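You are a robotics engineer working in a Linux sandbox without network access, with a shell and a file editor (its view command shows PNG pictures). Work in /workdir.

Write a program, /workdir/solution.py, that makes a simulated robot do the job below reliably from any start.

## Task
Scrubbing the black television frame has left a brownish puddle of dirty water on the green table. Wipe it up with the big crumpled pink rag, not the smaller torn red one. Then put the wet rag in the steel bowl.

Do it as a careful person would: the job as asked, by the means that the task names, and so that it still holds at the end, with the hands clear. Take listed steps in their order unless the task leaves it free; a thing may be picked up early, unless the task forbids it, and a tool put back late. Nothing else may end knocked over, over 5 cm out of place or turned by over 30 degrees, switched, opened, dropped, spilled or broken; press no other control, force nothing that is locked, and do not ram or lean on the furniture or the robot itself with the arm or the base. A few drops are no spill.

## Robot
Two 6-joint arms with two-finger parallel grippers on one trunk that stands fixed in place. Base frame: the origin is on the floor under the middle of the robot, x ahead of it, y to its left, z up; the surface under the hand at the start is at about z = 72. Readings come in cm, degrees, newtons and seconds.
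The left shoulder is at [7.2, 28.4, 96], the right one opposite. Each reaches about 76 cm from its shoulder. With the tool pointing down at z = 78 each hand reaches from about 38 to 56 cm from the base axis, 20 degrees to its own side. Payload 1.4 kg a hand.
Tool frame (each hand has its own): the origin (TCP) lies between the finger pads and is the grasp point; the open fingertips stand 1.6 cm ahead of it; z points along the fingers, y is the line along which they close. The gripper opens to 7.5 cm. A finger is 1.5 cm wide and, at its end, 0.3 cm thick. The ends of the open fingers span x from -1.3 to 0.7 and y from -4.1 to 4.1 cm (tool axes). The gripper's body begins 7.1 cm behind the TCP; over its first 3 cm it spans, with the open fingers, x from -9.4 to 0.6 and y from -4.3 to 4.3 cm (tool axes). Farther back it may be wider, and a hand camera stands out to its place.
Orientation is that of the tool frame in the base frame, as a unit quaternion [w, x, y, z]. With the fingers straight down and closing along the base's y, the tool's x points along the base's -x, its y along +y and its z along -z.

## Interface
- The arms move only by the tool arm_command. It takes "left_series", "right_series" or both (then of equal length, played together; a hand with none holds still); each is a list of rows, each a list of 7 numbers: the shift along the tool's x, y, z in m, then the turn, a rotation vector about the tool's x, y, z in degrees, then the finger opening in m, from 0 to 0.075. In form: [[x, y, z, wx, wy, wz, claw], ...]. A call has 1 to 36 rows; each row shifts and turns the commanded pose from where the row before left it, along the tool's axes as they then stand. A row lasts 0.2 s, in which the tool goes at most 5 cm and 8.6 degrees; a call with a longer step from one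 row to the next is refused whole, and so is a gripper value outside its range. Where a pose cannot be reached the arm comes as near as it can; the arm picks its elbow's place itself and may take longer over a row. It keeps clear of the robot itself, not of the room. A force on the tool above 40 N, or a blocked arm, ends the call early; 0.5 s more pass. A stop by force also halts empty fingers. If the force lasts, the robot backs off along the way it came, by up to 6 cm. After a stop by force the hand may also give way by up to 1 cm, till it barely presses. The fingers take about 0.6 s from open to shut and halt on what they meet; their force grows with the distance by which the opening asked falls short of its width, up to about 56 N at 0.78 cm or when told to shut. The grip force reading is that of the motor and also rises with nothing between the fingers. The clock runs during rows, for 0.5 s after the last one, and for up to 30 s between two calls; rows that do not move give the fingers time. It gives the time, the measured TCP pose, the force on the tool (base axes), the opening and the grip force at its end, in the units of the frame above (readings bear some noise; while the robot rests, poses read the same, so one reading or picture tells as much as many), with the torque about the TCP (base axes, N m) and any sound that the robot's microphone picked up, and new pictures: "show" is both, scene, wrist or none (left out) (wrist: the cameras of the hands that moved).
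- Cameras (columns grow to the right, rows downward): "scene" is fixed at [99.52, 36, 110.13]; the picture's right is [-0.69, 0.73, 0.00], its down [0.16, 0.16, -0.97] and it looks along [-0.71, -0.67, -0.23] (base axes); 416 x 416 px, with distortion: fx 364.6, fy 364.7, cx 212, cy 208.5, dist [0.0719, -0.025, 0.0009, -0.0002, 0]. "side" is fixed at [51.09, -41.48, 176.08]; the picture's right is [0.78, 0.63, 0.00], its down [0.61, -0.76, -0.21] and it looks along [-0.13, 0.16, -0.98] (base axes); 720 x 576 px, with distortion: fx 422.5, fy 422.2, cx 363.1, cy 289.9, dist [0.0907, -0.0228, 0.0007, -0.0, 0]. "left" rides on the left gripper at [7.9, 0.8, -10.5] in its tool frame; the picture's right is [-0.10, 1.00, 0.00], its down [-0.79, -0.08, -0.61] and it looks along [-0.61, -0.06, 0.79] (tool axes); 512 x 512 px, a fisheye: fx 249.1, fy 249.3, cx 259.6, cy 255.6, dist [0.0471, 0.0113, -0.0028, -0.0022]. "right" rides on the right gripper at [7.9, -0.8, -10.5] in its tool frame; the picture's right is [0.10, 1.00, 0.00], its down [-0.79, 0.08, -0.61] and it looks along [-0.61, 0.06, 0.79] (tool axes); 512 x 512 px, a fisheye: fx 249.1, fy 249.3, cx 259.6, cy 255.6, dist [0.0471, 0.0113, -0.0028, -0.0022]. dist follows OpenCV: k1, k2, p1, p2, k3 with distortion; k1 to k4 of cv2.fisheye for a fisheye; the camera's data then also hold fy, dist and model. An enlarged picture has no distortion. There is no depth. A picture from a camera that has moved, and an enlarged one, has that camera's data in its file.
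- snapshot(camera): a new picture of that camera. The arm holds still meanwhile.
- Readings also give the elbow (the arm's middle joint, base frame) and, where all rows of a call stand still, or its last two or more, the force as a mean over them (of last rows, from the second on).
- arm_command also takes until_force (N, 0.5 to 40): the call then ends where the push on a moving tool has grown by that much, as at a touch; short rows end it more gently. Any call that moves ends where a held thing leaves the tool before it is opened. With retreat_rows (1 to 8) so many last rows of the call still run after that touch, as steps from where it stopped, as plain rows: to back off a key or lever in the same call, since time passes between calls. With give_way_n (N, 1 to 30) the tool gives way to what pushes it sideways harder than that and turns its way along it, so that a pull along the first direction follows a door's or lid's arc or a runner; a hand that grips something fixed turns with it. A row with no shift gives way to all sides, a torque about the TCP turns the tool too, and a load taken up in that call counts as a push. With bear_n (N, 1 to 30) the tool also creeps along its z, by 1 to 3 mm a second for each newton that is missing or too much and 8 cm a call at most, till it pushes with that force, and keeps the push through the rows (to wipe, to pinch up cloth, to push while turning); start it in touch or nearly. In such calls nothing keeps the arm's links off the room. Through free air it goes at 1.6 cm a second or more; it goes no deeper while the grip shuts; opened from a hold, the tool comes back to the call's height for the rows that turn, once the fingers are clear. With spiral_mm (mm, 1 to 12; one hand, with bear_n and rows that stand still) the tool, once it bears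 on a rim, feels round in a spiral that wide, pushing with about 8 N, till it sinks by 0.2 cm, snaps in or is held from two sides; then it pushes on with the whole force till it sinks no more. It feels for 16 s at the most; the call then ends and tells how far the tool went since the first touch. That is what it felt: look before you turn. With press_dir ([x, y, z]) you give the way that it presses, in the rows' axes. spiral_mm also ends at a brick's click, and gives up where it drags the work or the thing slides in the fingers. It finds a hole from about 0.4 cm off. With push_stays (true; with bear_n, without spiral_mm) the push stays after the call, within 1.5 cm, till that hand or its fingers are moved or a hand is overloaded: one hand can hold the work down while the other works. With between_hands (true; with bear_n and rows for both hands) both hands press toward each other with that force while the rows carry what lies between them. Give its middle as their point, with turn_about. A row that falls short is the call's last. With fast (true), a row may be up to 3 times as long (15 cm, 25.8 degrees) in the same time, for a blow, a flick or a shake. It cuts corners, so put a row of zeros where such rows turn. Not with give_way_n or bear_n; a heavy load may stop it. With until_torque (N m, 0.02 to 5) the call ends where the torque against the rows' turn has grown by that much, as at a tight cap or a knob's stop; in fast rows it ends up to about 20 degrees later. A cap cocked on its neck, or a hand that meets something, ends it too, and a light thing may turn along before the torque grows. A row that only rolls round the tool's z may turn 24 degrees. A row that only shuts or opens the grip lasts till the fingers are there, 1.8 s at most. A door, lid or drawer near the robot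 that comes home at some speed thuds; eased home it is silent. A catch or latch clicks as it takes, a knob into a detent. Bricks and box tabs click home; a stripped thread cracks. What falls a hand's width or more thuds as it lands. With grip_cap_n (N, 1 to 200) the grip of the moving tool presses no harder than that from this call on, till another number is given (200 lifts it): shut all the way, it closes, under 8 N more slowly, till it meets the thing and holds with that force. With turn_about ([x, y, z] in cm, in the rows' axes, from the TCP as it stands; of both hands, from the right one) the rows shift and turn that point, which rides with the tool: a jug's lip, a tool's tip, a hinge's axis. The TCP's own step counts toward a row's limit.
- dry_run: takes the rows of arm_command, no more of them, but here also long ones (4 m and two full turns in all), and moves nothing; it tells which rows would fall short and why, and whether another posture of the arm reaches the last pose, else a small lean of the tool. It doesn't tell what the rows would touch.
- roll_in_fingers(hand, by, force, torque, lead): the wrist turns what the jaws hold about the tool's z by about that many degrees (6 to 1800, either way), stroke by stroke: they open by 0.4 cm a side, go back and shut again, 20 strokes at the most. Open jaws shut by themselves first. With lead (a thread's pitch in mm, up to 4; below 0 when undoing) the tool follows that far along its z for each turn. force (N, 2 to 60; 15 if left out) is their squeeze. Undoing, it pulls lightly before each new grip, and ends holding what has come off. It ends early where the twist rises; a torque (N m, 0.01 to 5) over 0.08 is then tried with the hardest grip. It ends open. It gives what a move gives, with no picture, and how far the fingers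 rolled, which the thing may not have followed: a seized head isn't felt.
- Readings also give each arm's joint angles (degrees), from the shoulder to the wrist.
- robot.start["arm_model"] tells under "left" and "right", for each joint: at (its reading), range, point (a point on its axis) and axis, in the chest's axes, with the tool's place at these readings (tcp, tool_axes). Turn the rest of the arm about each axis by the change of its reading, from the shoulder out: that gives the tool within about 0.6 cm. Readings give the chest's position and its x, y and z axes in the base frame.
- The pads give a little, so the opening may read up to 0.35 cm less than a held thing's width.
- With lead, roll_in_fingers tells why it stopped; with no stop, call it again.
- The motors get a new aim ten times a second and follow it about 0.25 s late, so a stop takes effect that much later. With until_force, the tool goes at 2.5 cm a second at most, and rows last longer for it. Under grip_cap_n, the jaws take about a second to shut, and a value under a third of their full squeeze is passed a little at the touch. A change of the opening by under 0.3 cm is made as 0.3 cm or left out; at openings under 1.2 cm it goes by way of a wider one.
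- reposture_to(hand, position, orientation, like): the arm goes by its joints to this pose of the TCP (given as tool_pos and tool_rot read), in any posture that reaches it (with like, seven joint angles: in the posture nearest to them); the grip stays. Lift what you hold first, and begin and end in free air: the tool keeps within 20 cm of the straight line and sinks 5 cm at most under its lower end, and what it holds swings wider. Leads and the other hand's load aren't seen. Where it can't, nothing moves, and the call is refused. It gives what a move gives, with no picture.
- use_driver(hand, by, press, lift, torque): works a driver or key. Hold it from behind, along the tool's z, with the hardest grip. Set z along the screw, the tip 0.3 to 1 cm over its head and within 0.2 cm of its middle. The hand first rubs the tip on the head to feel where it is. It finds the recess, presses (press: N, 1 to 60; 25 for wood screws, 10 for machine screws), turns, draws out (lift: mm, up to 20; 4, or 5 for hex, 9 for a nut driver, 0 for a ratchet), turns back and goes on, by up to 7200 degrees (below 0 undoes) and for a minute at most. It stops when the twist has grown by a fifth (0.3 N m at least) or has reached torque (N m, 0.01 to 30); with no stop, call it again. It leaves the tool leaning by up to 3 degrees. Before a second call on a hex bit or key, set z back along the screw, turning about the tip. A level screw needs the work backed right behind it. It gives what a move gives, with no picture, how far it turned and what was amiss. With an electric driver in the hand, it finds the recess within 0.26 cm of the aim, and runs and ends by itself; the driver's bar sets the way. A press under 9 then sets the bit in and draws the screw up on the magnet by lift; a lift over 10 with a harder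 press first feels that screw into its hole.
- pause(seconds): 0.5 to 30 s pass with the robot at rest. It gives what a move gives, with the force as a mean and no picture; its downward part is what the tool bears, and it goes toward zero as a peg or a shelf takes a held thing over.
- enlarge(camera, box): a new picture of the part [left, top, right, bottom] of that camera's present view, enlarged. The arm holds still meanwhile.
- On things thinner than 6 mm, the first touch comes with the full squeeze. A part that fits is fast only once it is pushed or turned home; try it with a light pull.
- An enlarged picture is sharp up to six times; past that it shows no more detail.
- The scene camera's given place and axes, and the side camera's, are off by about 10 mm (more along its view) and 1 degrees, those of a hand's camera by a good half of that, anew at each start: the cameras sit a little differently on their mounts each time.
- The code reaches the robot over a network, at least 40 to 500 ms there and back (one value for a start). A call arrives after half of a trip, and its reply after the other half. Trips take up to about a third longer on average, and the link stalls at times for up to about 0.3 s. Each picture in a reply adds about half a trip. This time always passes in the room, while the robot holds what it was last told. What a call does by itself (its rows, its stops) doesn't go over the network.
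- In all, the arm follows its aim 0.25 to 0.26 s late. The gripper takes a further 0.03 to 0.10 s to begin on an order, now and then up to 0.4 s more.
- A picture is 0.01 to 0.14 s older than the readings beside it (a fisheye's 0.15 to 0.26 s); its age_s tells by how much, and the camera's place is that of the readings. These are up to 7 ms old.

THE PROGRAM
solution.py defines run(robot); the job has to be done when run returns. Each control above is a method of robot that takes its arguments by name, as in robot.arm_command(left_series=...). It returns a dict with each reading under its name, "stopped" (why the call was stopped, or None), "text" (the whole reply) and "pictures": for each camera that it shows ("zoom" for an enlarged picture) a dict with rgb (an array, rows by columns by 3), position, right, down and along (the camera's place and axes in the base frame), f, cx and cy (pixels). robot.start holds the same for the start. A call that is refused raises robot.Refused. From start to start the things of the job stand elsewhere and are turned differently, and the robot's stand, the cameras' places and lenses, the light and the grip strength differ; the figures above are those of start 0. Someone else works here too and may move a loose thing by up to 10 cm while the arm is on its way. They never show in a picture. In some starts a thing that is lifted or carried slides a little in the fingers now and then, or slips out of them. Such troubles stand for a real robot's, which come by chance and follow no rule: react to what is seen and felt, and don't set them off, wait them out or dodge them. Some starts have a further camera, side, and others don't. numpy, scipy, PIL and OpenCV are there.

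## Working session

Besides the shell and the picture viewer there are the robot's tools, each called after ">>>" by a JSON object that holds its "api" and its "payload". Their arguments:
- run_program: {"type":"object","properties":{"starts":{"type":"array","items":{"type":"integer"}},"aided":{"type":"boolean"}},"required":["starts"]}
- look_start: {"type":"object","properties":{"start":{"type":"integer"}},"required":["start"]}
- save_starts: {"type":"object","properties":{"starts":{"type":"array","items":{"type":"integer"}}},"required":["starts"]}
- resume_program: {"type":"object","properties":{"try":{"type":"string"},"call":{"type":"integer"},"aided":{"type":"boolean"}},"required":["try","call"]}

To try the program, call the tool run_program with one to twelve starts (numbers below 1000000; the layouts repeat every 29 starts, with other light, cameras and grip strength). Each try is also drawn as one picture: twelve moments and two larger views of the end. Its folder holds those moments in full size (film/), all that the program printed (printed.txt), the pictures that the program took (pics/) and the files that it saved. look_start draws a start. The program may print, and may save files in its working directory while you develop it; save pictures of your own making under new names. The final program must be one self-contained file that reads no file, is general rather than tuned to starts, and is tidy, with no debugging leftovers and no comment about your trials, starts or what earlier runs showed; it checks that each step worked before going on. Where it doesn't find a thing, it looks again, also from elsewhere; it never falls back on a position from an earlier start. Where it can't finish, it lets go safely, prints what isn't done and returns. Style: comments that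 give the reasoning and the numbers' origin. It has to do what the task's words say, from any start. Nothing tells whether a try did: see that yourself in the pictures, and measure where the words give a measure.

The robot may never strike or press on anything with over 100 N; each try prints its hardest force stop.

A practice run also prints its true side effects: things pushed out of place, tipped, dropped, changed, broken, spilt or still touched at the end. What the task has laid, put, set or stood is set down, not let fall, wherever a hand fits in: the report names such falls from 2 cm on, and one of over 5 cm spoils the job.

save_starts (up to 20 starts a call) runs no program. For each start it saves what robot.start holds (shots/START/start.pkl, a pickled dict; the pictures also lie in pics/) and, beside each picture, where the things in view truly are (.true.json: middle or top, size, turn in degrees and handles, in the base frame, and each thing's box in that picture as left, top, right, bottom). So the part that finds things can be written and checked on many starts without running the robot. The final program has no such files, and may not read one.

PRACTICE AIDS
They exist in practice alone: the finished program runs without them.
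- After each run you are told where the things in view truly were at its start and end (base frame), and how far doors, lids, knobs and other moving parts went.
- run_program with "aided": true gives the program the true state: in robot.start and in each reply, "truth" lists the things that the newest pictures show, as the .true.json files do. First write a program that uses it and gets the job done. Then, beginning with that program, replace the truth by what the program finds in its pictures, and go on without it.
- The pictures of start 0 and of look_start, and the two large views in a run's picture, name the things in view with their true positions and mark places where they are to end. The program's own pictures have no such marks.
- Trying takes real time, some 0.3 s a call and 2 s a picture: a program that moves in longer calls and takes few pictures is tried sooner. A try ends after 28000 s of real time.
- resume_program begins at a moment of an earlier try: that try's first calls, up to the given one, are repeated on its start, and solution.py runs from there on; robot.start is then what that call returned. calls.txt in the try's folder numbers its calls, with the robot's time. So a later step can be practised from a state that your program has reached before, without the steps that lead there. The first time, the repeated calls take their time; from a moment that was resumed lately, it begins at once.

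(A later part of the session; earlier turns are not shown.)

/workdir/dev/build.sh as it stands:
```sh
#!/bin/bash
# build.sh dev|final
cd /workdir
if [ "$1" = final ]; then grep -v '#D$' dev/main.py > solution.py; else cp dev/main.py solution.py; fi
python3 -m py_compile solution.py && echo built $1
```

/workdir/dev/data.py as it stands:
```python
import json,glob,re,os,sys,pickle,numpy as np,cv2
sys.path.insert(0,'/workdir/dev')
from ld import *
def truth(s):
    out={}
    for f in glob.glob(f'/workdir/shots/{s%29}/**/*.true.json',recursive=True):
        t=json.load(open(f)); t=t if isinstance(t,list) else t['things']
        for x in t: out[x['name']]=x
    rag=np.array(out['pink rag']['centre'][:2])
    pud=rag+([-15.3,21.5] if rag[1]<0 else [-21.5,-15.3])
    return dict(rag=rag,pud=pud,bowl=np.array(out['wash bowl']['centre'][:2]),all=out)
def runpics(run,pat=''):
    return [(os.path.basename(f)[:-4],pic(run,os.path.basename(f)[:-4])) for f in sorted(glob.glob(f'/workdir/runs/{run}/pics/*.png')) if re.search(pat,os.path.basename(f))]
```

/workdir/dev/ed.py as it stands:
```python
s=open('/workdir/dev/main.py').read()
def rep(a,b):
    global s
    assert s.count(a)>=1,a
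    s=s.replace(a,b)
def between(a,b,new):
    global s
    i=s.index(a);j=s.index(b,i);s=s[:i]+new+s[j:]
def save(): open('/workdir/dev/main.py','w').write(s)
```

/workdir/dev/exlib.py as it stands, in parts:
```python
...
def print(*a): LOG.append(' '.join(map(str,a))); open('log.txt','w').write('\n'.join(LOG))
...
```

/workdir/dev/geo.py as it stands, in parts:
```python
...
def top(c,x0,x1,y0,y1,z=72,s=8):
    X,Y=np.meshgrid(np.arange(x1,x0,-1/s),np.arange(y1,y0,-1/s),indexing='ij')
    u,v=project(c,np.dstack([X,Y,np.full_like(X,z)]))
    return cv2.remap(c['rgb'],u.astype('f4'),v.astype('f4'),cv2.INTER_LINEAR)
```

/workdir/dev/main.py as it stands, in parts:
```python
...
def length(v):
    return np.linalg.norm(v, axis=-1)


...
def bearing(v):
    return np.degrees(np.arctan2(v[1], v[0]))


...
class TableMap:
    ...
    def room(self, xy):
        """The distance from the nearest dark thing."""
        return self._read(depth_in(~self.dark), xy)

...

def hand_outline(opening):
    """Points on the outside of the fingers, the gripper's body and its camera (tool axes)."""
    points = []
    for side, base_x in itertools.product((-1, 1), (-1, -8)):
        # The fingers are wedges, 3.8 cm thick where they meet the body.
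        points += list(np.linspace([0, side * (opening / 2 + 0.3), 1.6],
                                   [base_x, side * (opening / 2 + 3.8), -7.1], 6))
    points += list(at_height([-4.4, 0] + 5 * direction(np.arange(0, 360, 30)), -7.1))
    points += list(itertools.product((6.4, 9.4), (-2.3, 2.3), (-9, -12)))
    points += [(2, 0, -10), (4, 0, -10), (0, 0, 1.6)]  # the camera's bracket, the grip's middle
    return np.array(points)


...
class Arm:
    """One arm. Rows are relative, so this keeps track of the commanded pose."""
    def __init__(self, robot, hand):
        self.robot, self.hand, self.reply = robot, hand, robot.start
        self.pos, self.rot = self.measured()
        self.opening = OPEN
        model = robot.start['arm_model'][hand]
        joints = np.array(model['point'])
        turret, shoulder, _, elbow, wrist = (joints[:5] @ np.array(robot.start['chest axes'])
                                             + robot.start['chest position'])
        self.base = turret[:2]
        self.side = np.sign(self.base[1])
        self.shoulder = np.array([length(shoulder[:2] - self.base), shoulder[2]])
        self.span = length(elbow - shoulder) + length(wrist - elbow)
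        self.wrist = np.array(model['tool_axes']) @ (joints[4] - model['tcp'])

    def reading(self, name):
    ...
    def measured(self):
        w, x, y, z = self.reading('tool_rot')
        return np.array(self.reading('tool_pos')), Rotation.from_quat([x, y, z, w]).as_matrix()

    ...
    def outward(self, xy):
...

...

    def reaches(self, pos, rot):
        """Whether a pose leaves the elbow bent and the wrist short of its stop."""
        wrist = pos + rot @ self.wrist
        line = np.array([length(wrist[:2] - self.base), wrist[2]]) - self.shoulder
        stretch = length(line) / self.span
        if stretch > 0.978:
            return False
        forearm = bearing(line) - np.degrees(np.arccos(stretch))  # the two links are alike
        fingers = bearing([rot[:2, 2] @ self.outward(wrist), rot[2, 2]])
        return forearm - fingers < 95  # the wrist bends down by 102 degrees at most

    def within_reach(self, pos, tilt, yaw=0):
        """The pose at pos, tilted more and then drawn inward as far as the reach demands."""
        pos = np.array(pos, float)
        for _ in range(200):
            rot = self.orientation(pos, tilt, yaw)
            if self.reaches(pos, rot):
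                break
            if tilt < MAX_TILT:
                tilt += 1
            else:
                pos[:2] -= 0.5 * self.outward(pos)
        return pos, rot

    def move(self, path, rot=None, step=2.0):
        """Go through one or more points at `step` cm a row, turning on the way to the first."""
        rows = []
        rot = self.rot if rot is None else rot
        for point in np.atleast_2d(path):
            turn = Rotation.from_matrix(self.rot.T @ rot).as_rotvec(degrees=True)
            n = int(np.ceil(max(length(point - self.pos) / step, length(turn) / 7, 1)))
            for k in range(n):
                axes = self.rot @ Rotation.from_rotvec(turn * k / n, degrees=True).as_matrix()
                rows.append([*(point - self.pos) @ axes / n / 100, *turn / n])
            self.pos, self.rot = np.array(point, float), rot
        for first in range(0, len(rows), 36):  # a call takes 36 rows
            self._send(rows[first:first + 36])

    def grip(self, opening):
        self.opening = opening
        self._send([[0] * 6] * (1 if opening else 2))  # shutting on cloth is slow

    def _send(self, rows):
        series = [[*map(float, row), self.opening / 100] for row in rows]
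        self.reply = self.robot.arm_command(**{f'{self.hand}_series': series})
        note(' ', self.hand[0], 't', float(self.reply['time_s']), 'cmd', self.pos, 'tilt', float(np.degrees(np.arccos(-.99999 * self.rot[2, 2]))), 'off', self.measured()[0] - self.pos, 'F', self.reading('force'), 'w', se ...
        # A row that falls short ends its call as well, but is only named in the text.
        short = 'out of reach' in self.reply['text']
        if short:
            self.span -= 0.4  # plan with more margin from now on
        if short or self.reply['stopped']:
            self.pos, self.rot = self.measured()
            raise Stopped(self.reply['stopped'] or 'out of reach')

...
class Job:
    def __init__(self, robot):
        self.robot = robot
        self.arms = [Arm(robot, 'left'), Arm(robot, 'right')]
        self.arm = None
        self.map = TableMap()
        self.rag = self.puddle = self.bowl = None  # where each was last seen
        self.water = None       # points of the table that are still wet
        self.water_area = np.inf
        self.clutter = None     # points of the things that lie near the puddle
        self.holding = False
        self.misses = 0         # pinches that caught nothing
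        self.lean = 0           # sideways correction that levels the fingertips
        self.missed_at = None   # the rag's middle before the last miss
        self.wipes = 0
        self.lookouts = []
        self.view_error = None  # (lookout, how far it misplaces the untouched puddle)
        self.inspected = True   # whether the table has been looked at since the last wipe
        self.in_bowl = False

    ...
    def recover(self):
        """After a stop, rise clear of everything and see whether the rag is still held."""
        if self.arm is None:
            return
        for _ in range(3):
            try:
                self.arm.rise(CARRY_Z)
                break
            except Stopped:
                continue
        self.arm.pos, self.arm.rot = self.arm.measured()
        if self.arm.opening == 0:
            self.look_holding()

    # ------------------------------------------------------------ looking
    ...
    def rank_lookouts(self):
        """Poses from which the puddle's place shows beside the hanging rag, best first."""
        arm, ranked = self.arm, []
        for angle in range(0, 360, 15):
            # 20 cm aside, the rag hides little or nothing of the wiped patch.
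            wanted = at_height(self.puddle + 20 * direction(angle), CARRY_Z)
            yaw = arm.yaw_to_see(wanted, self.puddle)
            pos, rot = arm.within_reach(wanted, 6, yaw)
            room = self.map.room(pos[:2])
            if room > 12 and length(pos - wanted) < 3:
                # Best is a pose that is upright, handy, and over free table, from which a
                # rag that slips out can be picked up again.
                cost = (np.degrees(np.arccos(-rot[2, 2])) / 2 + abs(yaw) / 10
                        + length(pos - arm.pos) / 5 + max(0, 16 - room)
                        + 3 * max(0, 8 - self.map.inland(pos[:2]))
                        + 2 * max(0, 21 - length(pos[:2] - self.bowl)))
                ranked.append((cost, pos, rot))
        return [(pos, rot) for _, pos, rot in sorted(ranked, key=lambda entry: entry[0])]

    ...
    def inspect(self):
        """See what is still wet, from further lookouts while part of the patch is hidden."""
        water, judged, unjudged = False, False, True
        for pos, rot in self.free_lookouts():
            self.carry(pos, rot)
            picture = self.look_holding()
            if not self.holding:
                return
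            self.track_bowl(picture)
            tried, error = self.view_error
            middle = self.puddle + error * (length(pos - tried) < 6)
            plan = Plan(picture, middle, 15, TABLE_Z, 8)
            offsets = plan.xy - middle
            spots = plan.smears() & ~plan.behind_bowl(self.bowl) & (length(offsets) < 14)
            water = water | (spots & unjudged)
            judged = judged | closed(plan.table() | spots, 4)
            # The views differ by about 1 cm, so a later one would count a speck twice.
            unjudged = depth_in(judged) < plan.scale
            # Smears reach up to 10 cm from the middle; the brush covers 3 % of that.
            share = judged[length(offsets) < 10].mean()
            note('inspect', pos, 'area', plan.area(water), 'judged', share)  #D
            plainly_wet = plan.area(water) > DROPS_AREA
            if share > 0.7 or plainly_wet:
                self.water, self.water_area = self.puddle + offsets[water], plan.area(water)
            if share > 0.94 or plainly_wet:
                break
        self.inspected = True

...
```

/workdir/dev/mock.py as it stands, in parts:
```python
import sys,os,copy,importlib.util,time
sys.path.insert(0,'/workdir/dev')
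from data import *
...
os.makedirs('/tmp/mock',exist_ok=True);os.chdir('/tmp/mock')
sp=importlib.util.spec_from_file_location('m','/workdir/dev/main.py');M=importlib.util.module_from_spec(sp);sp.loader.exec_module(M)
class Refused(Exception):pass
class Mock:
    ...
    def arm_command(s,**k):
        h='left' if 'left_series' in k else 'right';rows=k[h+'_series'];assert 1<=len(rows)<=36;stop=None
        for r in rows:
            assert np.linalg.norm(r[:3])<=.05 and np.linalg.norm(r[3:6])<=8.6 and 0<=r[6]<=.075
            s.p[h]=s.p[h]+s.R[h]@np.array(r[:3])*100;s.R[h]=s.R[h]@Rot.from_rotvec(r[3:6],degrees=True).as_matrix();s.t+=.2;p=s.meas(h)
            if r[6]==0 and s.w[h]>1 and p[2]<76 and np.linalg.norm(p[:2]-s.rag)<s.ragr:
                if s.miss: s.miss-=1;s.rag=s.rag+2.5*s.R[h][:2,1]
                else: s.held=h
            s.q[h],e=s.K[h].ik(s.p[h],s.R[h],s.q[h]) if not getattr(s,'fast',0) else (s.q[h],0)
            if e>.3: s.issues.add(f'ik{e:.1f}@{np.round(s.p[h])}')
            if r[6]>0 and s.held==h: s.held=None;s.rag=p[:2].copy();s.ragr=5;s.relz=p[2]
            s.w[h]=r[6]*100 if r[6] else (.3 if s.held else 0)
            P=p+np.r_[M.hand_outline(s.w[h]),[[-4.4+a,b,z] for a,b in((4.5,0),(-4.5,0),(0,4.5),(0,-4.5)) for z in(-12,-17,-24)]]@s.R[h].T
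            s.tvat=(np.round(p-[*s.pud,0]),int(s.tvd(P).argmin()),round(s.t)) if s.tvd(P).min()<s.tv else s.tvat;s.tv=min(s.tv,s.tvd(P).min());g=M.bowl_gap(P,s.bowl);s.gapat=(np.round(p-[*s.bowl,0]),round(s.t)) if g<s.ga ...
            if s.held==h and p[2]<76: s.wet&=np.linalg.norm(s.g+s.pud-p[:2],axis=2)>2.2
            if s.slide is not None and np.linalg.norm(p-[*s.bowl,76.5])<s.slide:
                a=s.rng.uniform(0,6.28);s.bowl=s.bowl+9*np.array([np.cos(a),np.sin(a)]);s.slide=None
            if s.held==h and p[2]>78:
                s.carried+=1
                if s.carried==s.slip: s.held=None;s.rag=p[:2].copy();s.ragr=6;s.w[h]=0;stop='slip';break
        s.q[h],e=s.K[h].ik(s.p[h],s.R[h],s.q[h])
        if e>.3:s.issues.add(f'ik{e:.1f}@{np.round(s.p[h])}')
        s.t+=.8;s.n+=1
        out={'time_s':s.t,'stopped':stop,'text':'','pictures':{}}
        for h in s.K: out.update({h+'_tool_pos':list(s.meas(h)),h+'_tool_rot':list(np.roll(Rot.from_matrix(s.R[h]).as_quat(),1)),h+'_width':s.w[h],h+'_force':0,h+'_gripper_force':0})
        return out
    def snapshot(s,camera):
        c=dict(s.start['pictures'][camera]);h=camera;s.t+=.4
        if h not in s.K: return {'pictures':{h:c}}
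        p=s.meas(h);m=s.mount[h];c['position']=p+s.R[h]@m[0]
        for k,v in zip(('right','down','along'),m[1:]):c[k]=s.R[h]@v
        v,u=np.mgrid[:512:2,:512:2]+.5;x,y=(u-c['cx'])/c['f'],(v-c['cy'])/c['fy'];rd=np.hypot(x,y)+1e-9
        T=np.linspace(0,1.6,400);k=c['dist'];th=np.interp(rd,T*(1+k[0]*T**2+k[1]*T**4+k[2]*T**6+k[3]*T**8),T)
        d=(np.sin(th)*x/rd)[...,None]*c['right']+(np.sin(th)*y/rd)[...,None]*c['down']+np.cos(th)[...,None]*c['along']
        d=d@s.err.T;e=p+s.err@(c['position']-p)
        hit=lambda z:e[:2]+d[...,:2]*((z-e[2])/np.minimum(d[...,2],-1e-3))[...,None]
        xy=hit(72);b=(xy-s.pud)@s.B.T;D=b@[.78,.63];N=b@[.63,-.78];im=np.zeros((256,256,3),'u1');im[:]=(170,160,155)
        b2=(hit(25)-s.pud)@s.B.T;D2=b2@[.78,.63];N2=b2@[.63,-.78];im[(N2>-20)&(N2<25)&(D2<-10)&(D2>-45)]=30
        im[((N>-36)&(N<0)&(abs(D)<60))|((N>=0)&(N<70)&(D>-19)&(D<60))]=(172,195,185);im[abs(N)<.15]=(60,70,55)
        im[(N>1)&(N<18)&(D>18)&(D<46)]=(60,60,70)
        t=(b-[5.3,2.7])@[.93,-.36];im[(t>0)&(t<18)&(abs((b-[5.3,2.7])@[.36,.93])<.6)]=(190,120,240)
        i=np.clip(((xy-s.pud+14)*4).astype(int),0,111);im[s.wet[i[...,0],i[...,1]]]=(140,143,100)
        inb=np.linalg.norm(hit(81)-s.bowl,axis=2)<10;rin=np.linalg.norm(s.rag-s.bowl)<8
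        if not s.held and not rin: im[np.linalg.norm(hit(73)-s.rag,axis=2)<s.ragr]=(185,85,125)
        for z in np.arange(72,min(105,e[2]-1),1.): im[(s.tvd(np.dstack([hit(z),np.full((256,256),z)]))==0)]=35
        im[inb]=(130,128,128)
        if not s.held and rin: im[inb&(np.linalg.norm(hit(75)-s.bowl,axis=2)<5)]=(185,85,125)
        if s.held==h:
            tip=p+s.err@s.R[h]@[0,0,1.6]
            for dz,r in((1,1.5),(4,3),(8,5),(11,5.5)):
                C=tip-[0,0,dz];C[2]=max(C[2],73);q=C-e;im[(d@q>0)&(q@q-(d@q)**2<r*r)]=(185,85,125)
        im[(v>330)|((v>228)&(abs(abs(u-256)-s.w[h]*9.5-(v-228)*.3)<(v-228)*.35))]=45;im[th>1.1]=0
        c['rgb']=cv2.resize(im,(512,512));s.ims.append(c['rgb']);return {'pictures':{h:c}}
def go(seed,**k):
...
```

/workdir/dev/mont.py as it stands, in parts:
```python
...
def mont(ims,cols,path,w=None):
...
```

```bash
cd /workdir/dev && python3 - <<'EOF'
from ed import *
between("    def reaches(self, pos, rot):","    def within_reach(",'''    def shoulder_to_wrist(self, pos, rot):
        """How far outward and upward of the shoulder the wrist lies in a pose."""
        wrist = pos + rot @ self.wrist
        return np.array([length(wrist[:2] - self.base), wrist[2]]) - self.shoulder

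    def reaches(self, pos, rot):
        """Whether a pose leaves the elbow bent and the wrist short of its stop."""
        line = self.shoulder_to_wrist(pos, rot)
        if length(line) > self.reach:
            return False
        # The upper arm and the forearm are about equally long.
        forearm = bearing(line) - np.degrees(np.arccos(length(line) / self.span))
        fingers = bearing([rot[:2, 2] @ self.outward(pos + rot @ self.wrist), rot[2, 2]])
        return forearm - fingers < 95  # the wrist bends down by 102 degrees at most

''')
rep("""        self.span = length(elbow - shoulder) + length(wrist - elbow)
""","""        self.span = length(elbow - shoulder) + length(wrist - elbow)
        self.reach = self.span - 1.15  # the model is good to 0.6 cm; keep twice that in hand
""")
rep("self.span -= 0.4  # plan","self.reach -= 0.4  # plan")
between("    def move(self, path, rot=None, step=2.0):","        for first in range(0, len(rows), 36):",'''    def move(self, path, rot=None, step=2.0):
        """Go through one or more points at `step` cm a row, turning on the way to the first."""
        rot = self.rot if rot is None else rot
        poses = [(self.pos, self.rot)]
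        for point in np.atleast_2d(path):
            start, axes = poses[-1]
            turn = turn_between(axes, rot)
            # A row may turn by 8.6 degrees.
            n = int(np.ceil(max(length(point - start) / step, length(turn) / 7, 1)))
            for share in np.arange(1, n) / n:
                pos = start + share * (point - start)
                turned = axes @ Rotation.from_rotvec(share * turn, degrees=True).as_matrix()
                # The wrist lies off the tool's axis, so a roll can swing it out of reach.
                beyond = length(self.shoulder_to_wrist(pos, turned)) - self.reach
                pos[:2] -= np.clip(beyond, 0, 1.8) * self.outward(pos)
                poses.append((pos, turned))
            poses.append((np.array(point, float), rot))
        rows = [[*(end - start) @ axes / 100, *turn_between(axes, turned)]
                for (start, axes), (end, turned) in zip(poses, poses[1:])]
        self.pos, self.rot = poses[-1]
''')
rep('''def hand_outline(opening):''','''def turn_between(first, second):
    """The rotation vector, in the first orientation's axes, that leads to the second."""
    return Rotation.from_matrix(first.T @ second).as_rotvec(degrees=True)


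def hand_outline(opening):''')
rep("""            room = self.map.room(pos[:2])
            if room > 12 and length(pos - wanted) < 3:
""","""            room = self.map.room(pos[:2])
            # The camera stands out 12 cm from the fingers, level with the TV frame's top.
            hand_room = self.map.room((pos + hand_outline(0) @ rot.T)[:, :2]).min()
            if room > 12 and hand_room > 7 and length(pos - wanted) < 3:
""")
rep("""        self.arm.pos, self.arm.rot = self.arm.measured()
        if self.arm.opening == 0:
""","""        self.arm.pos, self.arm.rot = self.arm.measured()
        self.lookouts = []  # rank them anew, so as not to repeat a move that failed
        if self.arm.opening == 0:
""")
save()
EOF
cd /workdir && python3 - <<'EOF'
import sys
sys.path.insert(0,'/workdir/dev')
from mock import *
r=Mock(0); a=M.Arm(r,'right'); print(a.span, a.span*0.022, a.wrist, a.shoulder)
EOF
cat > dev/lk.py <<'EOF'
import sys
sys.path.insert(0,'/workdir/dev')
from mock import *
src=open('/workdir/dev/main.py').read().replace('share > 0.94 or','share > 1.94 or')
exec(compile(src,'m','exec'),M.__dict__)
for a in sys.argv[1:]:
    r=go(int(a)); print('    ',[l for l in M.LOG if l.startswith('lookouts')][:1],[l.split()[-1] for l in M.LOG if l.startswith('inspect')])
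EOF
(for g in "0 1 2 3 4 5 6 7 8 9 10 11 12 13 14" "15 16 17 18 19 20 21 22 23 24 25 26 27 28"; do timeout 560 python3 dev/lk.py $g > "/tmp/lk_${g%% *}.txt" 2>&1 & done; wait); cat /tmp/lk_0.txt /tmp/lk_15.txt
```

```text
51.62289085091831 1.1357035987202027 [ -4.420006   0.044709 -24.027226] [ 1.99449246 96.        ]
0 {} wet 0.0 off 0.1 z77 tv 6.2  gap 3.0  calls 42 pics 20 t 122 []  w 2 
     ['lookouts 14 3'] ['0.97', '0.97', '0.98', '0.98']
1 {} wet 0.6 off 0.1 z77 tv 6.2  gap 2.9  calls 78 pics 37 t 244 []  w 5 
     ['lookouts 15 3'] ['0.97', '0.98', '0.98', '0.97', '0.98', '0.98', '0.97', '0.98', '0.98', '0.97', '0.98', '0.98', '0.97', '0.98', '0.98']
2 {} wet 0.0 off 0.1 z77 tv 9.7  gap 3.0  calls 46 pics 20 t 124 []  w 2 
     ['lookouts 15 3'] ['0.97', '0.97', '0.97', '0.97']
3 {} wet 0.2 off 0.5 z77 tv 7.5  gap 2.9  calls 50 pics 26 t 152 []  w 3 SEARCH
     ['lookouts 13 3'] ['0.97', '0.97', '0.97', '1.0', '1.0']
4 {} wet 0.0 off 0.2 z77 tv 8.4  gap 2.7  calls 44 pics 20 t 123 []  w 2 
     ['lookouts 16 3'] ['0.97', '0.97', '0.98', '0.99']
5 {} wet 0.0 off 0.4 z77 tv 8.8  gap 2.8  calls 44 pics 20 t 124 []  w 2 
     ['lookouts 14 3'] ['0.97', '0.97', '0.98', '0.98']
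6 {} wet 0.2 off 0.8 z77 tv 8.5  gap 2.4  calls 33 pics 17 t 88 []  w 1 
     ['lookouts 15 3'] ['0.83', '1.0', '1.0']
7 {} wet 0.2 off 0.1 z77 tv 9.2  gap 3.0  calls 58 pics 27 t 178 []  w 3 
     ['lookouts 15 3'] ['0.97', '0.97', '0.98', '0.97', '0.97', '0.98', '0.97', '0.97', '0.98']
8 {} wet 0.0 off 0.7 z77 tv 6.8  gap 1.2 (array([  4., -16.,  74.]), 47) calls 40 pics 20 t 114 []  w 2 
     ['lookouts 15 3'] ['0.97', '0.97', '0.99', '0.99']
9 {} wet 0.0 off 0.3 z77 tv 8.0  gap 1.6  calls 46 pics 21 t 135 []  w 2 
     ['lookouts 15 4'] ['0.97', '0.99', '0.97', '0.99', '0.99']
10 {} wet 0.0 off 0.6 z77 tv 7.0  gap 1.5  calls 44 pics 20 t 120 []  w 2 
     ['lookouts 15 3'] ['0.97', '0.97', '0.98', '0.98']
11 {} wet 0.1 off 0.3 z77 tv 10.2  gap 2.9  calls 34 pics 17 t 93 []  w 1 
     ['lookouts 16 4'] ['0.97', '0.98', '0.99']
12 {} wet 0.2 off 0.1 z77 tv 4.6  gap 3.0  calls 70 pics 32 t 221 []  w 4 
     ['lookouts 16 4'] ['0.97', '0.97', '0.98', '0.97', '0.97', '0.98', '0.97', '0.97', '0.98', '0.97', '0.97', '0.98']
13 {} wet 0.4 off 0.9 z77 tv 9.9  gap 2.3  calls 60 pics 26 t 163 []  w 3 SEARCH
     ['lookouts 13 3'] ['0.97', '0.97', '0.97', '1.0', '1.0']
14 {} wet 0.0 off 0.4 z77 tv 4.0 (array([16., 12., 81.]), 55, 17) gap 2.8  calls 35 pics 17 t 97 []  w 1 
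     ['lookouts 12 3'] ['0.7', '0.98', '0.98']
15 {} wet 0.0 off 0.7 z77 tv 7.8  gap 2.0  calls 46 pics 20 t 125 []  w 2 
     ['lookouts 15 3'] ['0.97', '0.97', '0.98', '0.98']
16 {} wet 0.2 off 0.2 z77 tv 8.9  gap 2.9  calls 55 pics 27 t 167 []  w 3 
     ['lookouts 16 4'] ['0.97', '0.98', '0.98', '0.97', '0.98', '0.98', '0.97', '0.98', '0.98']
17 {} wet 1.0 off 0.5 z77 tv 10.3  gap 2.7  calls 94 pics 42 t 308 []  w 6 
     ['lookouts 15 3'] ['0.96', '0.99', '0.99', '0.96', '0.99', '0.99', '0.96', '0.99', '0.99', '0.96', '0.99', '0.99', '0.96', '0.99', '0.99', '0.96', '0.99', '0.99']
18 {} wet 0.0 off 0.3 z77 tv 8.6  gap 2.9  calls 42 pics 20 t 122 []  w 2 
     ['lookouts 14 3'] ['0.97', '0.97', '0.98', '0.99']
19 {} wet 0.1 off 0.2 z77 tv 6.4  gap 3.0  calls 55 pics 27 t 166 []  w 3 
     ['lookouts 16 3'] ['0.97', '0.98', '0.98', '0.97', '0.98', '0.98', '0.97', '0.98', '0.98']
20 {} wet 0.0 off 0.2 z77 tv 11.1  gap 3.0  calls 31 pics 17 t 88 []  w 1 
     ['lookouts 16 3'] ['0.97', '0.98', '0.99']
21 {} wet 0.0 off 0.4 z77 tv 10.5  gap 2.7  calls 34 pics 17 t 95 []  w 1 
     ['lookouts 16 4'] ['0.97', '0.99', '1.0']
22 {} wet 0.0 off 0.6 z77 tv 2.5 (array([ 8., 12., 87.]), 27, 16) gap 2.6  calls 34 pics 20 t 97 []  w 1 SEARCH
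     ['lookouts 14 4'] ['0.97', '0.97', '1.0']
23 {} wet 0.0 off 0.2 z77 tv 9.4  gap 2.9  calls 46 pics 20 t 130 []  w 2 
     ['lookouts 16 3'] ['0.96', '0.96', '0.98', '0.98']
24 {} wet 0.0 off 0.6 z77 tv 9.0  gap 2.0  calls 41 pics 20 t 119 []  w 2 
     ['lookouts 15 3'] ['0.96', '0.96', '0.97', '0.99']
25 {} wet 0.0 off 0.2 z77 tv 8.5  gap 2.9  calls 43 pics 20 t 124 []  w 2 
     ['lookouts 14 3'] ['0.97', '0.97', '0.97', '0.98']
26 {} wet 0.0 off 0.9 z77 tv 5.6  gap 1.7  calls 44 pics 21 t 124 []  w 2 
     ['lookouts 14 3'] ['0.97', '0.97', '0.98', '1.0']
27 {} wet 1.0 off 0.4 z77 tv 7.1  gap 2.8  calls 81 pics 37 t 251 []  w 5 
     ['lookouts 16 4'] ['0.97', '0.99', '0.99', '0.97', '0.99', '0.99', '0.97', '0.99', '0.99', '0.97', '0.99', '0.99', '0.97', '0.99', '0.99']
28 {} wet 0.2 off 0.4 z77 tv 7.8  gap 2.2  calls 35 pics 17 t 93 []  w 1 
     ['lookouts 15 3'] ['0.97', '0.98', '0.98']
```

```bash
cd /workdir && timeout 550 python3 dev/mock.py 26,slide=18 3,slip=20 5,miss=2 7,side=False 9,blind=True 14,slip=45 22,slide=25 11,slip=70 && dev/build.sh dev
```

```text
26 {'slide': 18} wet 6.6 off 0.8 z77 tv 2.6 (array([ 5., -1., 74.]), 52, 43) gap 1.1 (array([11.,  1., 74.]), 44) calls 172 pics 48 t 481 [] Not done: the puddle is not wiped up.  w 9 
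3 {'slip': 20} wet 0.2 off 1.0 z77 tv 7.5  gap 2.1  calls 55 pics 27 t 158 []  w 3 
5 {'miss': 2} wet 0.0 off 0.4 z77 tv 3.3 (array([ 16., -17.,  79.]), 23, 43) gap 2.8  calls 59 pics 21 t 139 []  w 2 
7 {'side': False} wet 0.8 off 0.1 z77 tv 9.2  gap 3.0  calls 62 pics 24 t 185 []  w 4 
9 {'blind': True} wet 0.2 off 0.3 z77 tv 8.0  gap 1.6  calls 34 pics 18 t 86 []  w 1 SEARCH
14 {'slip': 45} wet 0.0 off 0.4 z77 tv 4.0 (array([16., 12., 81.]), 55, 17) gap 2.6  calls 45 pics 22 t 113 []  w 1 
22 {'slide': 25} wet 0.0 off 30.8 z76 tv 2.5 (array([ 8., 12., 87.]), 27, 16) gap 10.1  calls 515 pics 388 t 1312 [] Giving up: the steps keep failing. Not done: the rag is not in the bowl.  w 1 SEARCH
11 {'slip': 70} wet 0.1 off 0.3 z77 tv 10.2  gap 2.7  calls 40 pics 19 t 102 []  w 1 
built dev
```

```bash
cd /workdir && cat > /tmp/x.py <<'EOF'
import sys
sys.path.insert(0,'/workdir/dev')
from mock import *
M.range=lambda *a: range(14) if a==(60,) else range(*a)
r=go(22,slide=25); print('\n'.join(l[:100] for l in M.LOG)); print(r.pud,r.bowl,truth(22)['bowl'])
mont(r.ims[:30],6,'/workdir/dev/m.png',220)
EOF
python3 /tmp/x.py | head -130; python3 /tmp/x.py | tail -1
```

```text
22 {'slide': 25} wet 0.0 off 30.8 z76 tv 2.5 (array([ 8., 12., 87.]), 27, 16) gap 10.1  calls 101 pics 66 t 263 [] Giving up: the steps keep failing. Not done: the rag is not in the bowl.  w 1 SEARCH
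   rim 0.47 [33.96  7.52] 11.19
   rim 0.92 [29.72 11.74] 9.72
   rim 0.53 [28.75 12.8 ] 11.71
   rim 0.79 [29.5  11.25] 9.98
bearings [70.29 49.93] [46.87 34.81] [29.61 11.5 ]
  r t 3.2 cmd [ 33.01 -30.03  97.  ] tilt 28.0 off [ 0.  -0.   0.3] F 0 w 7.5 0 
  l t 5.2 cmd [32.29 36.17 97.  ] tilt 38.0 off [0.  0.  0.3] F 0 w 2.0 0 
  l t 8.4 cmd [46.87 34.81 87.  ] tilt 10.0 off [0.  0.  0.3] F 0 w 2.0 0 
puddle [44.86 36.45]
posture 10 -50.9 0
  l t 10.4 cmd [44.86 36.45 80.  ] tilt 10.0 off [0.  0.  0.3] F 0 w 2.0 0 
  l t 12.4 cmd [44.86 36.45 87.  ] tilt 10.0 off [0.  0.  0.3] F 0 w 2.0 0 
puddle low [45.18 36.21]
water 39.44 clutter 73 5.81
  l t 15.2 cmd [51.58 46.72 87.  ] tilt 36.0 off [0.  0.  0.3] F 0 w 2.0 0 
posture 36 0 0
pinch at [65.   52.21] middle [64.54 52.18] area 242.0 spare 4.2 inset 7.99
  l t 18.0 cmd [64.54 52.03 81.  ] tilt 36.0 off [0.  0.  0.3] F 0 w 2.0 0 
posture 38 0 0
pinch at [65.54 51.18] middle [65.58 51.66] area 243.0 spare 5.19 inset 8.19
  l t 19.6 cmd [65.54 51.18 79.  ] tilt 38.0 off [0.  0.  0.3] F 0 w 2.0 0 
  l t 21.6 cmd [65.54 51.18 71.6 ] tilt 38.0 off [0.   0.   2.37] F 0 w 7.5 0 
  l t 22.8 cmd [65.54 51.18 71.6 ] tilt 38.0 off [0.   0.   2.37] F 0 w 0.3 0 
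  l t 25.0 cmd [65.07 51.01 84.  ] tilt 38.0 off [0.  0.  0.3] F 0 w 0.3 0 
  l t 27.0 cmd [61.78 49.83 95.  ] tilt 38.0 off [0.  0.  0.3] F 0 w 0.3 0 
holding 0.89
lookouts 14 4
  l t 31.8 cmd [50.36 16.9  95.  ] tilt 9.0 off [0.  0.  0.3] F 0 w 0.3 0 
holding 0.91
view shift [50.36 16.9  95.  ] [-1.51  1.39]
posture 10 -51.82 0
wipe at [45.68 35.71] extra 0
  l t 35.2 cmd [48.18 31.38 95.  ] tilt 10.0 off [ 0.  -0.   0.3] F 0 w 0.3 0 
holding 0.97
posture 10 -51.82 0
wipe at [45.68 35.71] extra 0
  l t 37.4 cmd [48.18 31.38 86.  ] tilt 10.0 off [ 0.  -0.   0.3] F 0 w 0.3 0 
landing [48.18 31.38 86.  ]
posture 10 -51.82 0
wipe at [45.68 35.71] extra 0
  l t 40.0 cmd [45.68 35.71 77.1 ] tilt 10.0 off [ 0.  -0.   0.3] F 0 w 0.3 0 
  l t 41.6 cmd [45.68 35.71 72.4 ] tilt 10.0 off [ 0.   -0.    1.57] F 0 w 0.3 0 
  l t 49.6 cmd [44.18 35.71 72.4 ] tilt 10.0 off [5.17 1.34 1.57] F 0 w 0.3 0 
  l t 56.0 cmd [44.18 35.71 72.4 ] tilt 10.0 off [ 0.   -0.    1.57] F 0 w 0.3 0 
  l t 59.2 cmd [44.18 35.71 95.  ] tilt 10.0 off [ 0.  -0.   0.3] F 0 w 0.3 0 
lookouts 14 4
  l t 62.0 cmd [50.36 16.9  95.  ] tilt 9.0 off [-0.   0.   0.3] F 0 w 0.3 0 
holding 0.91
inspect [50.36 16.9  95.  ] area 0.0 judged 0.97
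  l t 64.0 cmd [ 50.36  16.9  103.  ] tilt 20.0 off [-0.   0.   0.3] F 0 w 0.3 0 
  l t 67.0 cmd [ 29.61  11.5  103.  ] tilt 18.0 off [-0.   0.   0.3] F 0 w 0.3 0 
holding 0.89
SEARCH steel bowl
  l t 69.6 cmd [ 33.01  29.97 103.  ] tilt 28.0 off [0.  0.  0.3] F 0 w 0.3 0 
  l t 71.8 cmd [ 29.39  16.47 103.  ] tilt 28.0 off [-0.   0.   0.3] F 0 w 0.3 0 
  l t 74.0 cmd [ 19.51   6.59 103.  ] tilt 28.0 off [-0.   0.   0.3] F 0 w 0.3 0 
  l t 77.8 cmd [ 29.39  43.47 103.  ] tilt 28.0 off [ 0.  -0.   0.3] F 0 w 0.3 0 
  l t 80.0 cmd [ 33.01  29.97 103.  ] tilt 28.0 off [ 0.  -0.   0.3] F 0 w 0.3 0 
   rim 0.47 [33.96  7.52] 11.19
   rim 0.79 [29.5  11.25] 9.98
  l t 83.8 cmd [ 31.73   9.39 103.  ] tilt 18.0 off [-0.   0.   0.3] F 0 w 0.3 0 
holding 0.89
posture 8 0 0
  l t 86.2 cmd [31.73  9.39 92.  ] tilt 8.0 off [-0.   0.   0.3] F 0 w 0.3 0 
  l t 88.6 cmd [ 31.73   9.39 103.  ] tilt 10.0 off [-0.   0.   0.3] F 0 w 0.3 0 
  l t 89.8 cmd [ 31.73   9.39 103.  ] tilt 18.0 off [-0.   0.   0.3] F 0 w 0.3 0 
holding 0.89
SEARCH steel bowl
  l t 92.4 cmd [ 33.01  29.97 103.  ] tilt 28.0 off [-0.  -0.   0.3] F 0 w 0.3 0 
  l t 94.6 cmd [ 29.39  16.47 103.  ] tilt 28.0 off [-0.   0.   0.3] F 0 w 0.3 0 
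  l t 96.8 cmd [ 19.51   6.59 103.  ] tilt 28.0 off [-0.   0.   0.3] F 0 w 0.3 0 
  l t 100.6 cmd [ 29.39  43.47 103.  ] tilt 28.0 off [ 0.  -0.   0.3] F 0 w 0.3 0 
  l t 102.8 cmd [ 33.01  29.97 103.  ] tilt 28.0 off [-0.  -0.   0.3] F 0 w 0.3 0 
   rim 0.47 [33.96  7.52] 11.19
   rim 0.79 [29.5  11.25] 9.98
  l t 106.6 cmd [ 31.73   9.39 103.  ] tilt 18.0 off [-0.   0.   0.3] F 0 w 0.3 0 
holding 0.89
posture 8 0 0
  l t 109.0 cmd [31.73  9.39 92.  ] tilt 8.0 off [-0.   0.   0.3] F 0 w 0.3 0 
  l t 111.4 cmd [ 31.73   9.39 103.  ] tilt 10.0 off [-0.   0.   0.3] F 0 w 0.3 0 
  l t 112.6 cmd [ 31.73   9.39 103.  ] tilt 18.0 off [-0.   0.   0.3] F 0 w 0.3 0 
holding 0.89
SEARCH steel bowl
  l t 115.2 cmd [ 33.01  29.97 103.  ] tilt 28.0 off [-0.  -0.   0.3] F 0 w 0.3 0 
  l t 117.4 cmd [ 29.39  16.47 103.  ] tilt 28.0 off [-0.   0.   0.3] F 0 w 0.3 0 
  l t 119.6 cmd [ 19.51   6.59 103.  ] tilt 28.0 off [-0.   0.   0.3] F 0 w 0.3 0 
  l t 123.4 cmd [ 29.39  43.47 103.  ] tilt 28.0 off [ 0.  -0.   0.3] F 0 w 0.3 0 
  l t 125.6 cmd [ 33.01  29.97 103.  ] tilt 28.0 off [-0.  -0.   0.3] F 0 w 0.3 0 
   rim 0.47 [33.96  7.52] 11.19
   rim 0.79 [29.5  11.25] 9.98
  l t 129.4 cmd [ 31.73   9.39 103.  ] tilt 18.0 off [-0.   0.   0.3] F 0 w 0.3 0 
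holding 0.89
posture 8 0 0
  l t 131.8 cmd [31.73  9.39 92.  ] tilt 8.0 off [-0.   0.   0.3] F 0 w 0.3 0 
  l t 134.2 cmd [ 31.73   9.39 103.  ] tilt 10.0 off [-0.   0.   0.3] F 0 w 0.3 0 
  l t 135.4 cmd [ 31.73   9.39 103.  ] tilt 18.0 off [-0.   0.   0.3] F 0 w 0.3 0 
holding 0.89
SEARCH steel bowl
  l t 138.0 cmd [ 33.01  29.97 103.  ] tilt 28.0 off [-0.  -0.   0.3] F 0 w 0.3 0 
  l t 140.2 cmd [ 29.39  16.47 103.  ] tilt 28.0 off [-0.   0.   0.3] F 0 w 0.3 0 
  l t 142.4 cmd [ 19.51   6.59 103.  ] tilt 28.0 off [0.  0.  0.3] F 0 w 0.3 0 
  l t 146.2 cmd [ 29.39  43.47 103.  ] tilt 28.0 off [ 0.  -0.   0.3] F 0 w 0.3 0 
  l t 148.4 cmd [ 33.01  29.97 103.  ] tilt 28.0 off [-0.  -0.   0.3] F 0 w 0.3 0 
   rim 0.47 [33.96  7.52] 11.19
   rim 0.79 [29.5  11.25] 9.98
  l t 152.2 cmd [ 31.73   9.39 103.  ] tilt 18.0 off [-0.   0.   0.3] F 0 w 0.3 0 
holding 0.89
posture 8 0 0
  l t 154.6 cmd [31.73  9.39 92.  ] tilt 8.0 off [-0.   0.   0.3] F 0 w 0.3 0 
  l t 157.0 cmd [ 31.73   9.39 103.  ] tilt 10.0 off [-0.   0.   0.3] F 0 w 0.3 0 
  l t 158.2 cmd [ 31.73   9.39 103.  ] tilt 18.0 off [-0.   0.   0.3] F 0 w 0.3 0 
holding 0.89
SEARCH steel bowl
  l t 160.8 cmd [ 33.01  29.97 103.  ] tilt 28.0 off [-0.  -0.   0.3] F 0 w 0.3 0 
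  l t 163.0 cmd [ 29.39  16.47 103.  ] tilt 28.0 off [-0.   0.   0.3] F 0 w 0.3 0 
  l t 165.2 cmd [ 19.51   6.59 103.  ] tilt 28.0 off [0.  0.  0.3] F 0 w 0.3 0 
  l t 169.0 cmd [ 29.39  43.47 103.  ] tilt 28.0 off [ 0.  -0.   0.3] F 0 w 0.3 0 
  l t 171.2 cmd [ 33.01  29.97 103.  ] tilt 28.0 off [-0.  -0.   0.3] F 0 w 0.3 0 
   rim 0.47 [33.96  7.52] 11.19
   rim 0.79 [29.5  11.25] 9.98
  l t 175.0 cmd [ 31.73   9.39 103.  ] tilt 18.0 off [-0.   0.   0.3] F 0 w 0.3 0 
holding 0.89
posture 8 0 0
  l t 177.4 cmd [31.73  9.39 92.  ] tilt 8.0 off [-0.   0.   0.3] F 0 w 0.3 0 
  l t 179.8 cmd [ 31.73   9.39 103.  ] tilt 10.0 off [-0.   0.   0.3] F 0 w 0.3 0 
  l t 181.0 cmd [ 31.73   9.39 103.  ] tilt 18.0 off [-0.   0.   0.3] F 0 w 0.3 0 
holding 0.89
SEARCH steel bowl
  l t 183.6 cmd [ 33.01  29.97 103.  ] tilt 28.0 off [-0.  -0.   0.3] F 0 w 0.3 0 
[45.5 35.6] [19.69548755 13.58723918] [28.4 11.3]Exception ignored on flushing sys.stdout:
BrokenPipeError: [Errno 32] Broken pipe
```

View /workdir/dev/m.png

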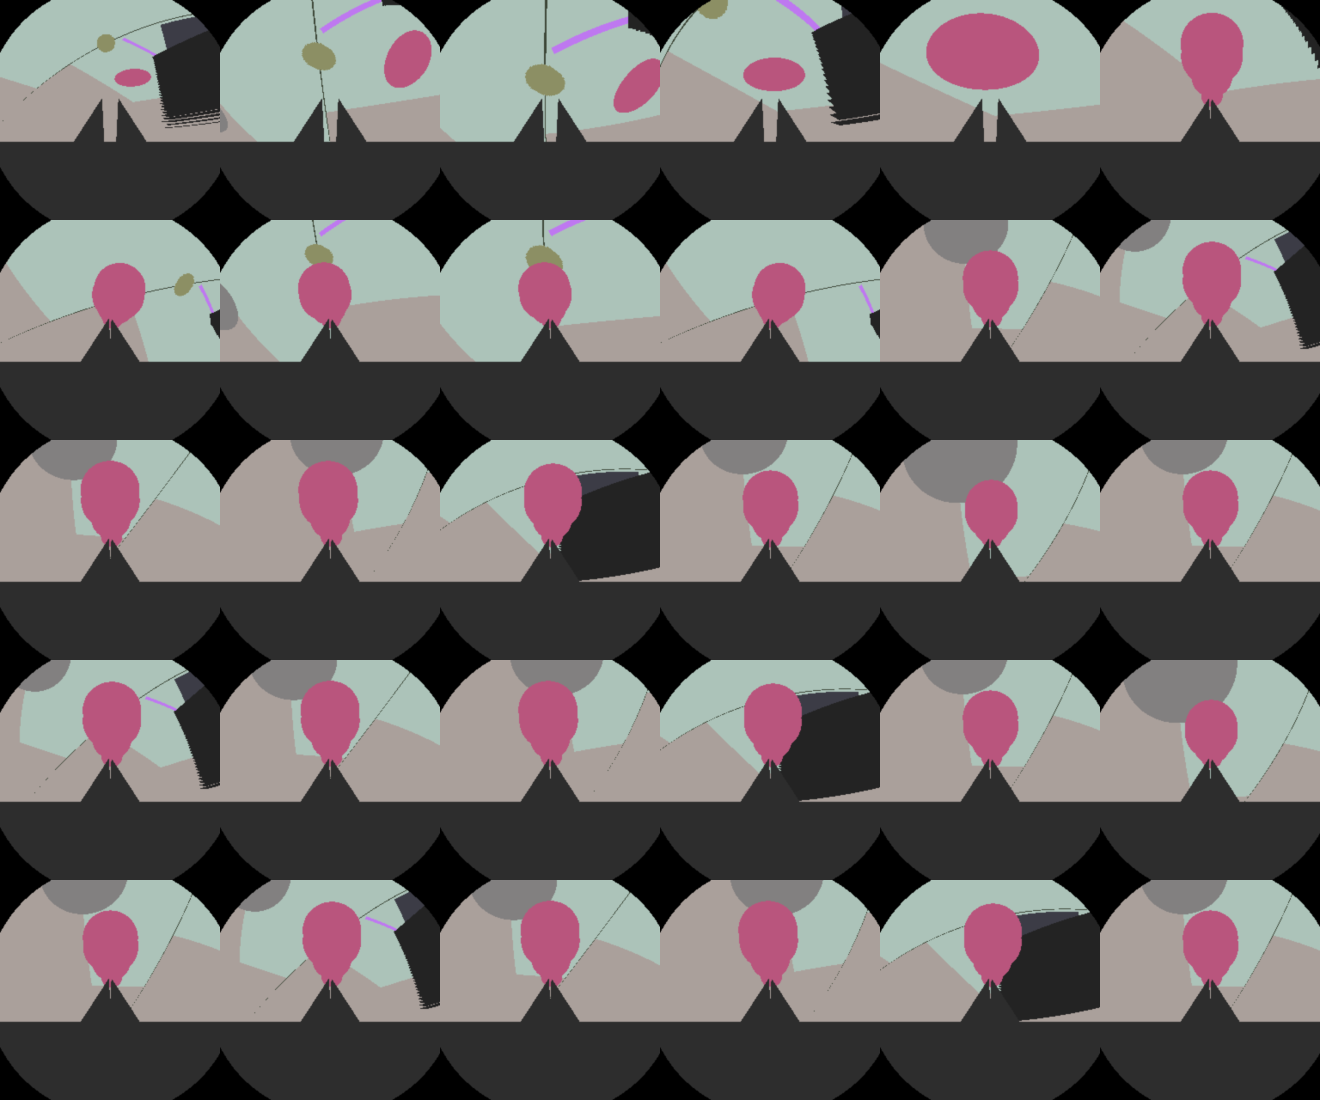

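View /workdir/shots/22/pics/000_side.png

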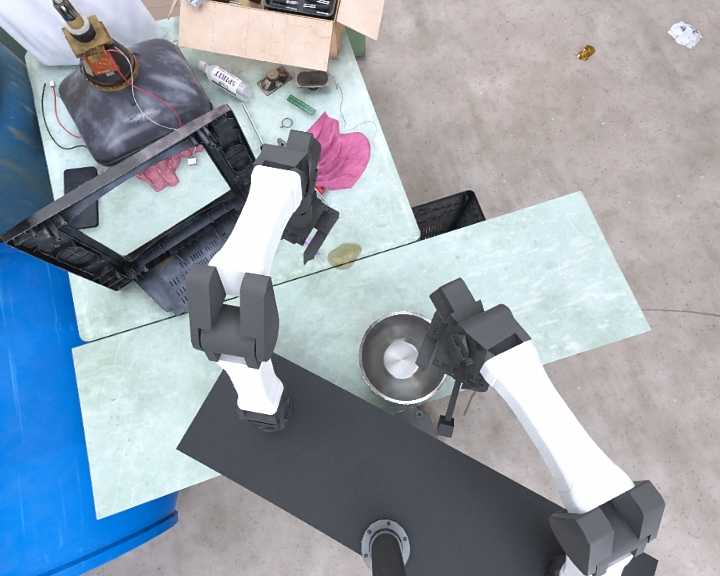

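```bash
cd /workdir && python3 - <<'EOF'
s=open('dev/mock.py').read()
s=s.replace("""                a=s.rng.uniform(0,6.28);s.bowl=s.bowl+9*np.array([np.cos(a),np.sin(a)]);s.slide=None
""","""                for _ in range(200):
                    a=s.rng.uniform(0,6.28);nb=s.bowl+9*np.array([np.cos(a),np.sin(a)]);bb=(nb-s.pud)@s.B.T
                    if -30<bb@[.63,-.78]<-6 and np.linalg.norm(nb-s.pud)>15: break
                s.moved=nb-s.bowl;s.bowl=nb;s.slide=None
""")
s=s.replace("""        if h not in s.K: return {'pictures':{h:c}}
""","""        if h not in s.K:
            c['position']=np.array(c['position'])+[*getattr(s,'moved',(0,0)),0];return {'pictures':{h:c}}
""")
open('dev/mock.py','w').write(s)
EOF
(timeout 560 python3 dev/mock.py 22,slide=25 51,slide=25,side=False 80,slide=12 14,slide=25 43,slide=30,side=False 72,slide=8 0,slide=25 1,slide=12 3,slide=25,side=False > /tmp/a.txt 2>&1 &
timeout 560 python3 dev/mock.py 4,slide=25 6,slide=25,side=False 8,slide=12 13,slide=25 15,slide=30,side=False 26,slide=8 28,slide=25 24,slide=12 10,slide=25,side=False > /tmp/b.txt 2>&1 & wait); cat /tmp/a.txt /tmp/b.txt
```

```text
22 {'slide': 25} wet 0.0 off 0.5 z77 tv 2.5 (array([ 8., 12., 87.]), 27, 15) gap 2.7  calls 31 pics 17 t 84 []  w 1 
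51 {'slide': 25, 'side': False} wet 0.0 off 0.3 z77 tv 3.9 (array([ 7., 10., 87.]), 27, 15) gap 1.9  calls 32 pics 15 t 84 []  w 1 
80 {'slide': 12} wet 0.0 off 0.5 z77 tv 4.9  gap 1.7  calls 33 pics 18 t 90 []  w 1 
14 {'slide': 25} wet 0.0 off 0.5 z77 tv 4.0 (array([16., 12., 81.]), 55, 16) gap 1.9  calls 33 pics 15 t 85 []  w 1 
43 {'slide': 30, 'side': False} wet 0.0 off 0.2 z77 tv 4.5  gap 2.5  calls 105 pics 40 t 350 [] Not done: the puddle is not wiped up.  w 9 
72 {'slide': 8} wet 0.0 off 0.5 z77 tv 4.0  gap 2.7  calls 36 pics 19 t 96 []  w 1 
0 {'slide': 25} wet 0.0 off 0.1 z77 tv 6.8  gap 2.3  calls 40 pics 18 t 112 []  w 2 
1 {'slide': 12} wet 0.4 off 0.3 z77 tv 6.2  gap 2.0  calls 54 pics 24 t 152 []  w 3 
3 {'slide': 25, 'side': False} wet 0.2 off 1.0 z77 tv 7.5  gap 2.2  calls 53 pics 27 t 158 []  w 3 SEARCH
4 {'slide': 25} wet 0.0 off 0.2 z77 tv 8.4  gap 2.9  calls 40 pics 18 t 113 []  w 2 
6 {'slide': 25, 'side': False} wet 0.2 off 0.8 z77 tv 8.0  gap 2.4  calls 34 pics 17 t 87 []  w 1 
8 {'slide': 12} wet 0.0 off 0.7 z77 tv 6.8  gap 1.2 (array([  4., -16.,  74.]), 47) calls 43 pics 23 t 125 []  w 2 SEARCH
13 {'slide': 25} wet 0.4 off 1.1 z77 tv 10.6  gap 2.1  calls 59 pics 25 t 160 []  w 3 SEARCH
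15 {'slide': 30, 'side': False} wet 0.0 off 0.7 z77 tv 7.7  gap 2.2  calls 42 pics 18 t 115 []  w 2 
26 {'slide': 8} wet 0.0 off 8.6 z77 tv 5.6  gap -2.4 (array([ 8.,  3., 77.]), 108) calls 97 pics 60 t 258 [] Giving up: the fingers get no hold on the rag. Not done: the rag is not in the bowl.  w 2 SEARCH
28 {'slide': 25} wet 0.4 off 0.4 z77 tv 7.8  gap 2.2  calls 32 pics 16 t 83 []  w 1 
24 {'slide': 12} wet 0.0 off 0.5 z77 tv 9.0  gap 1.9  calls 41 pics 21 t 118 []  w 2 
10 {'slide': 25, 'side': False} wet 0.6 off 0.4 z77 tv 8.4  gap 2.8  calls 72 pics 27 t 211 []  w 5 
```

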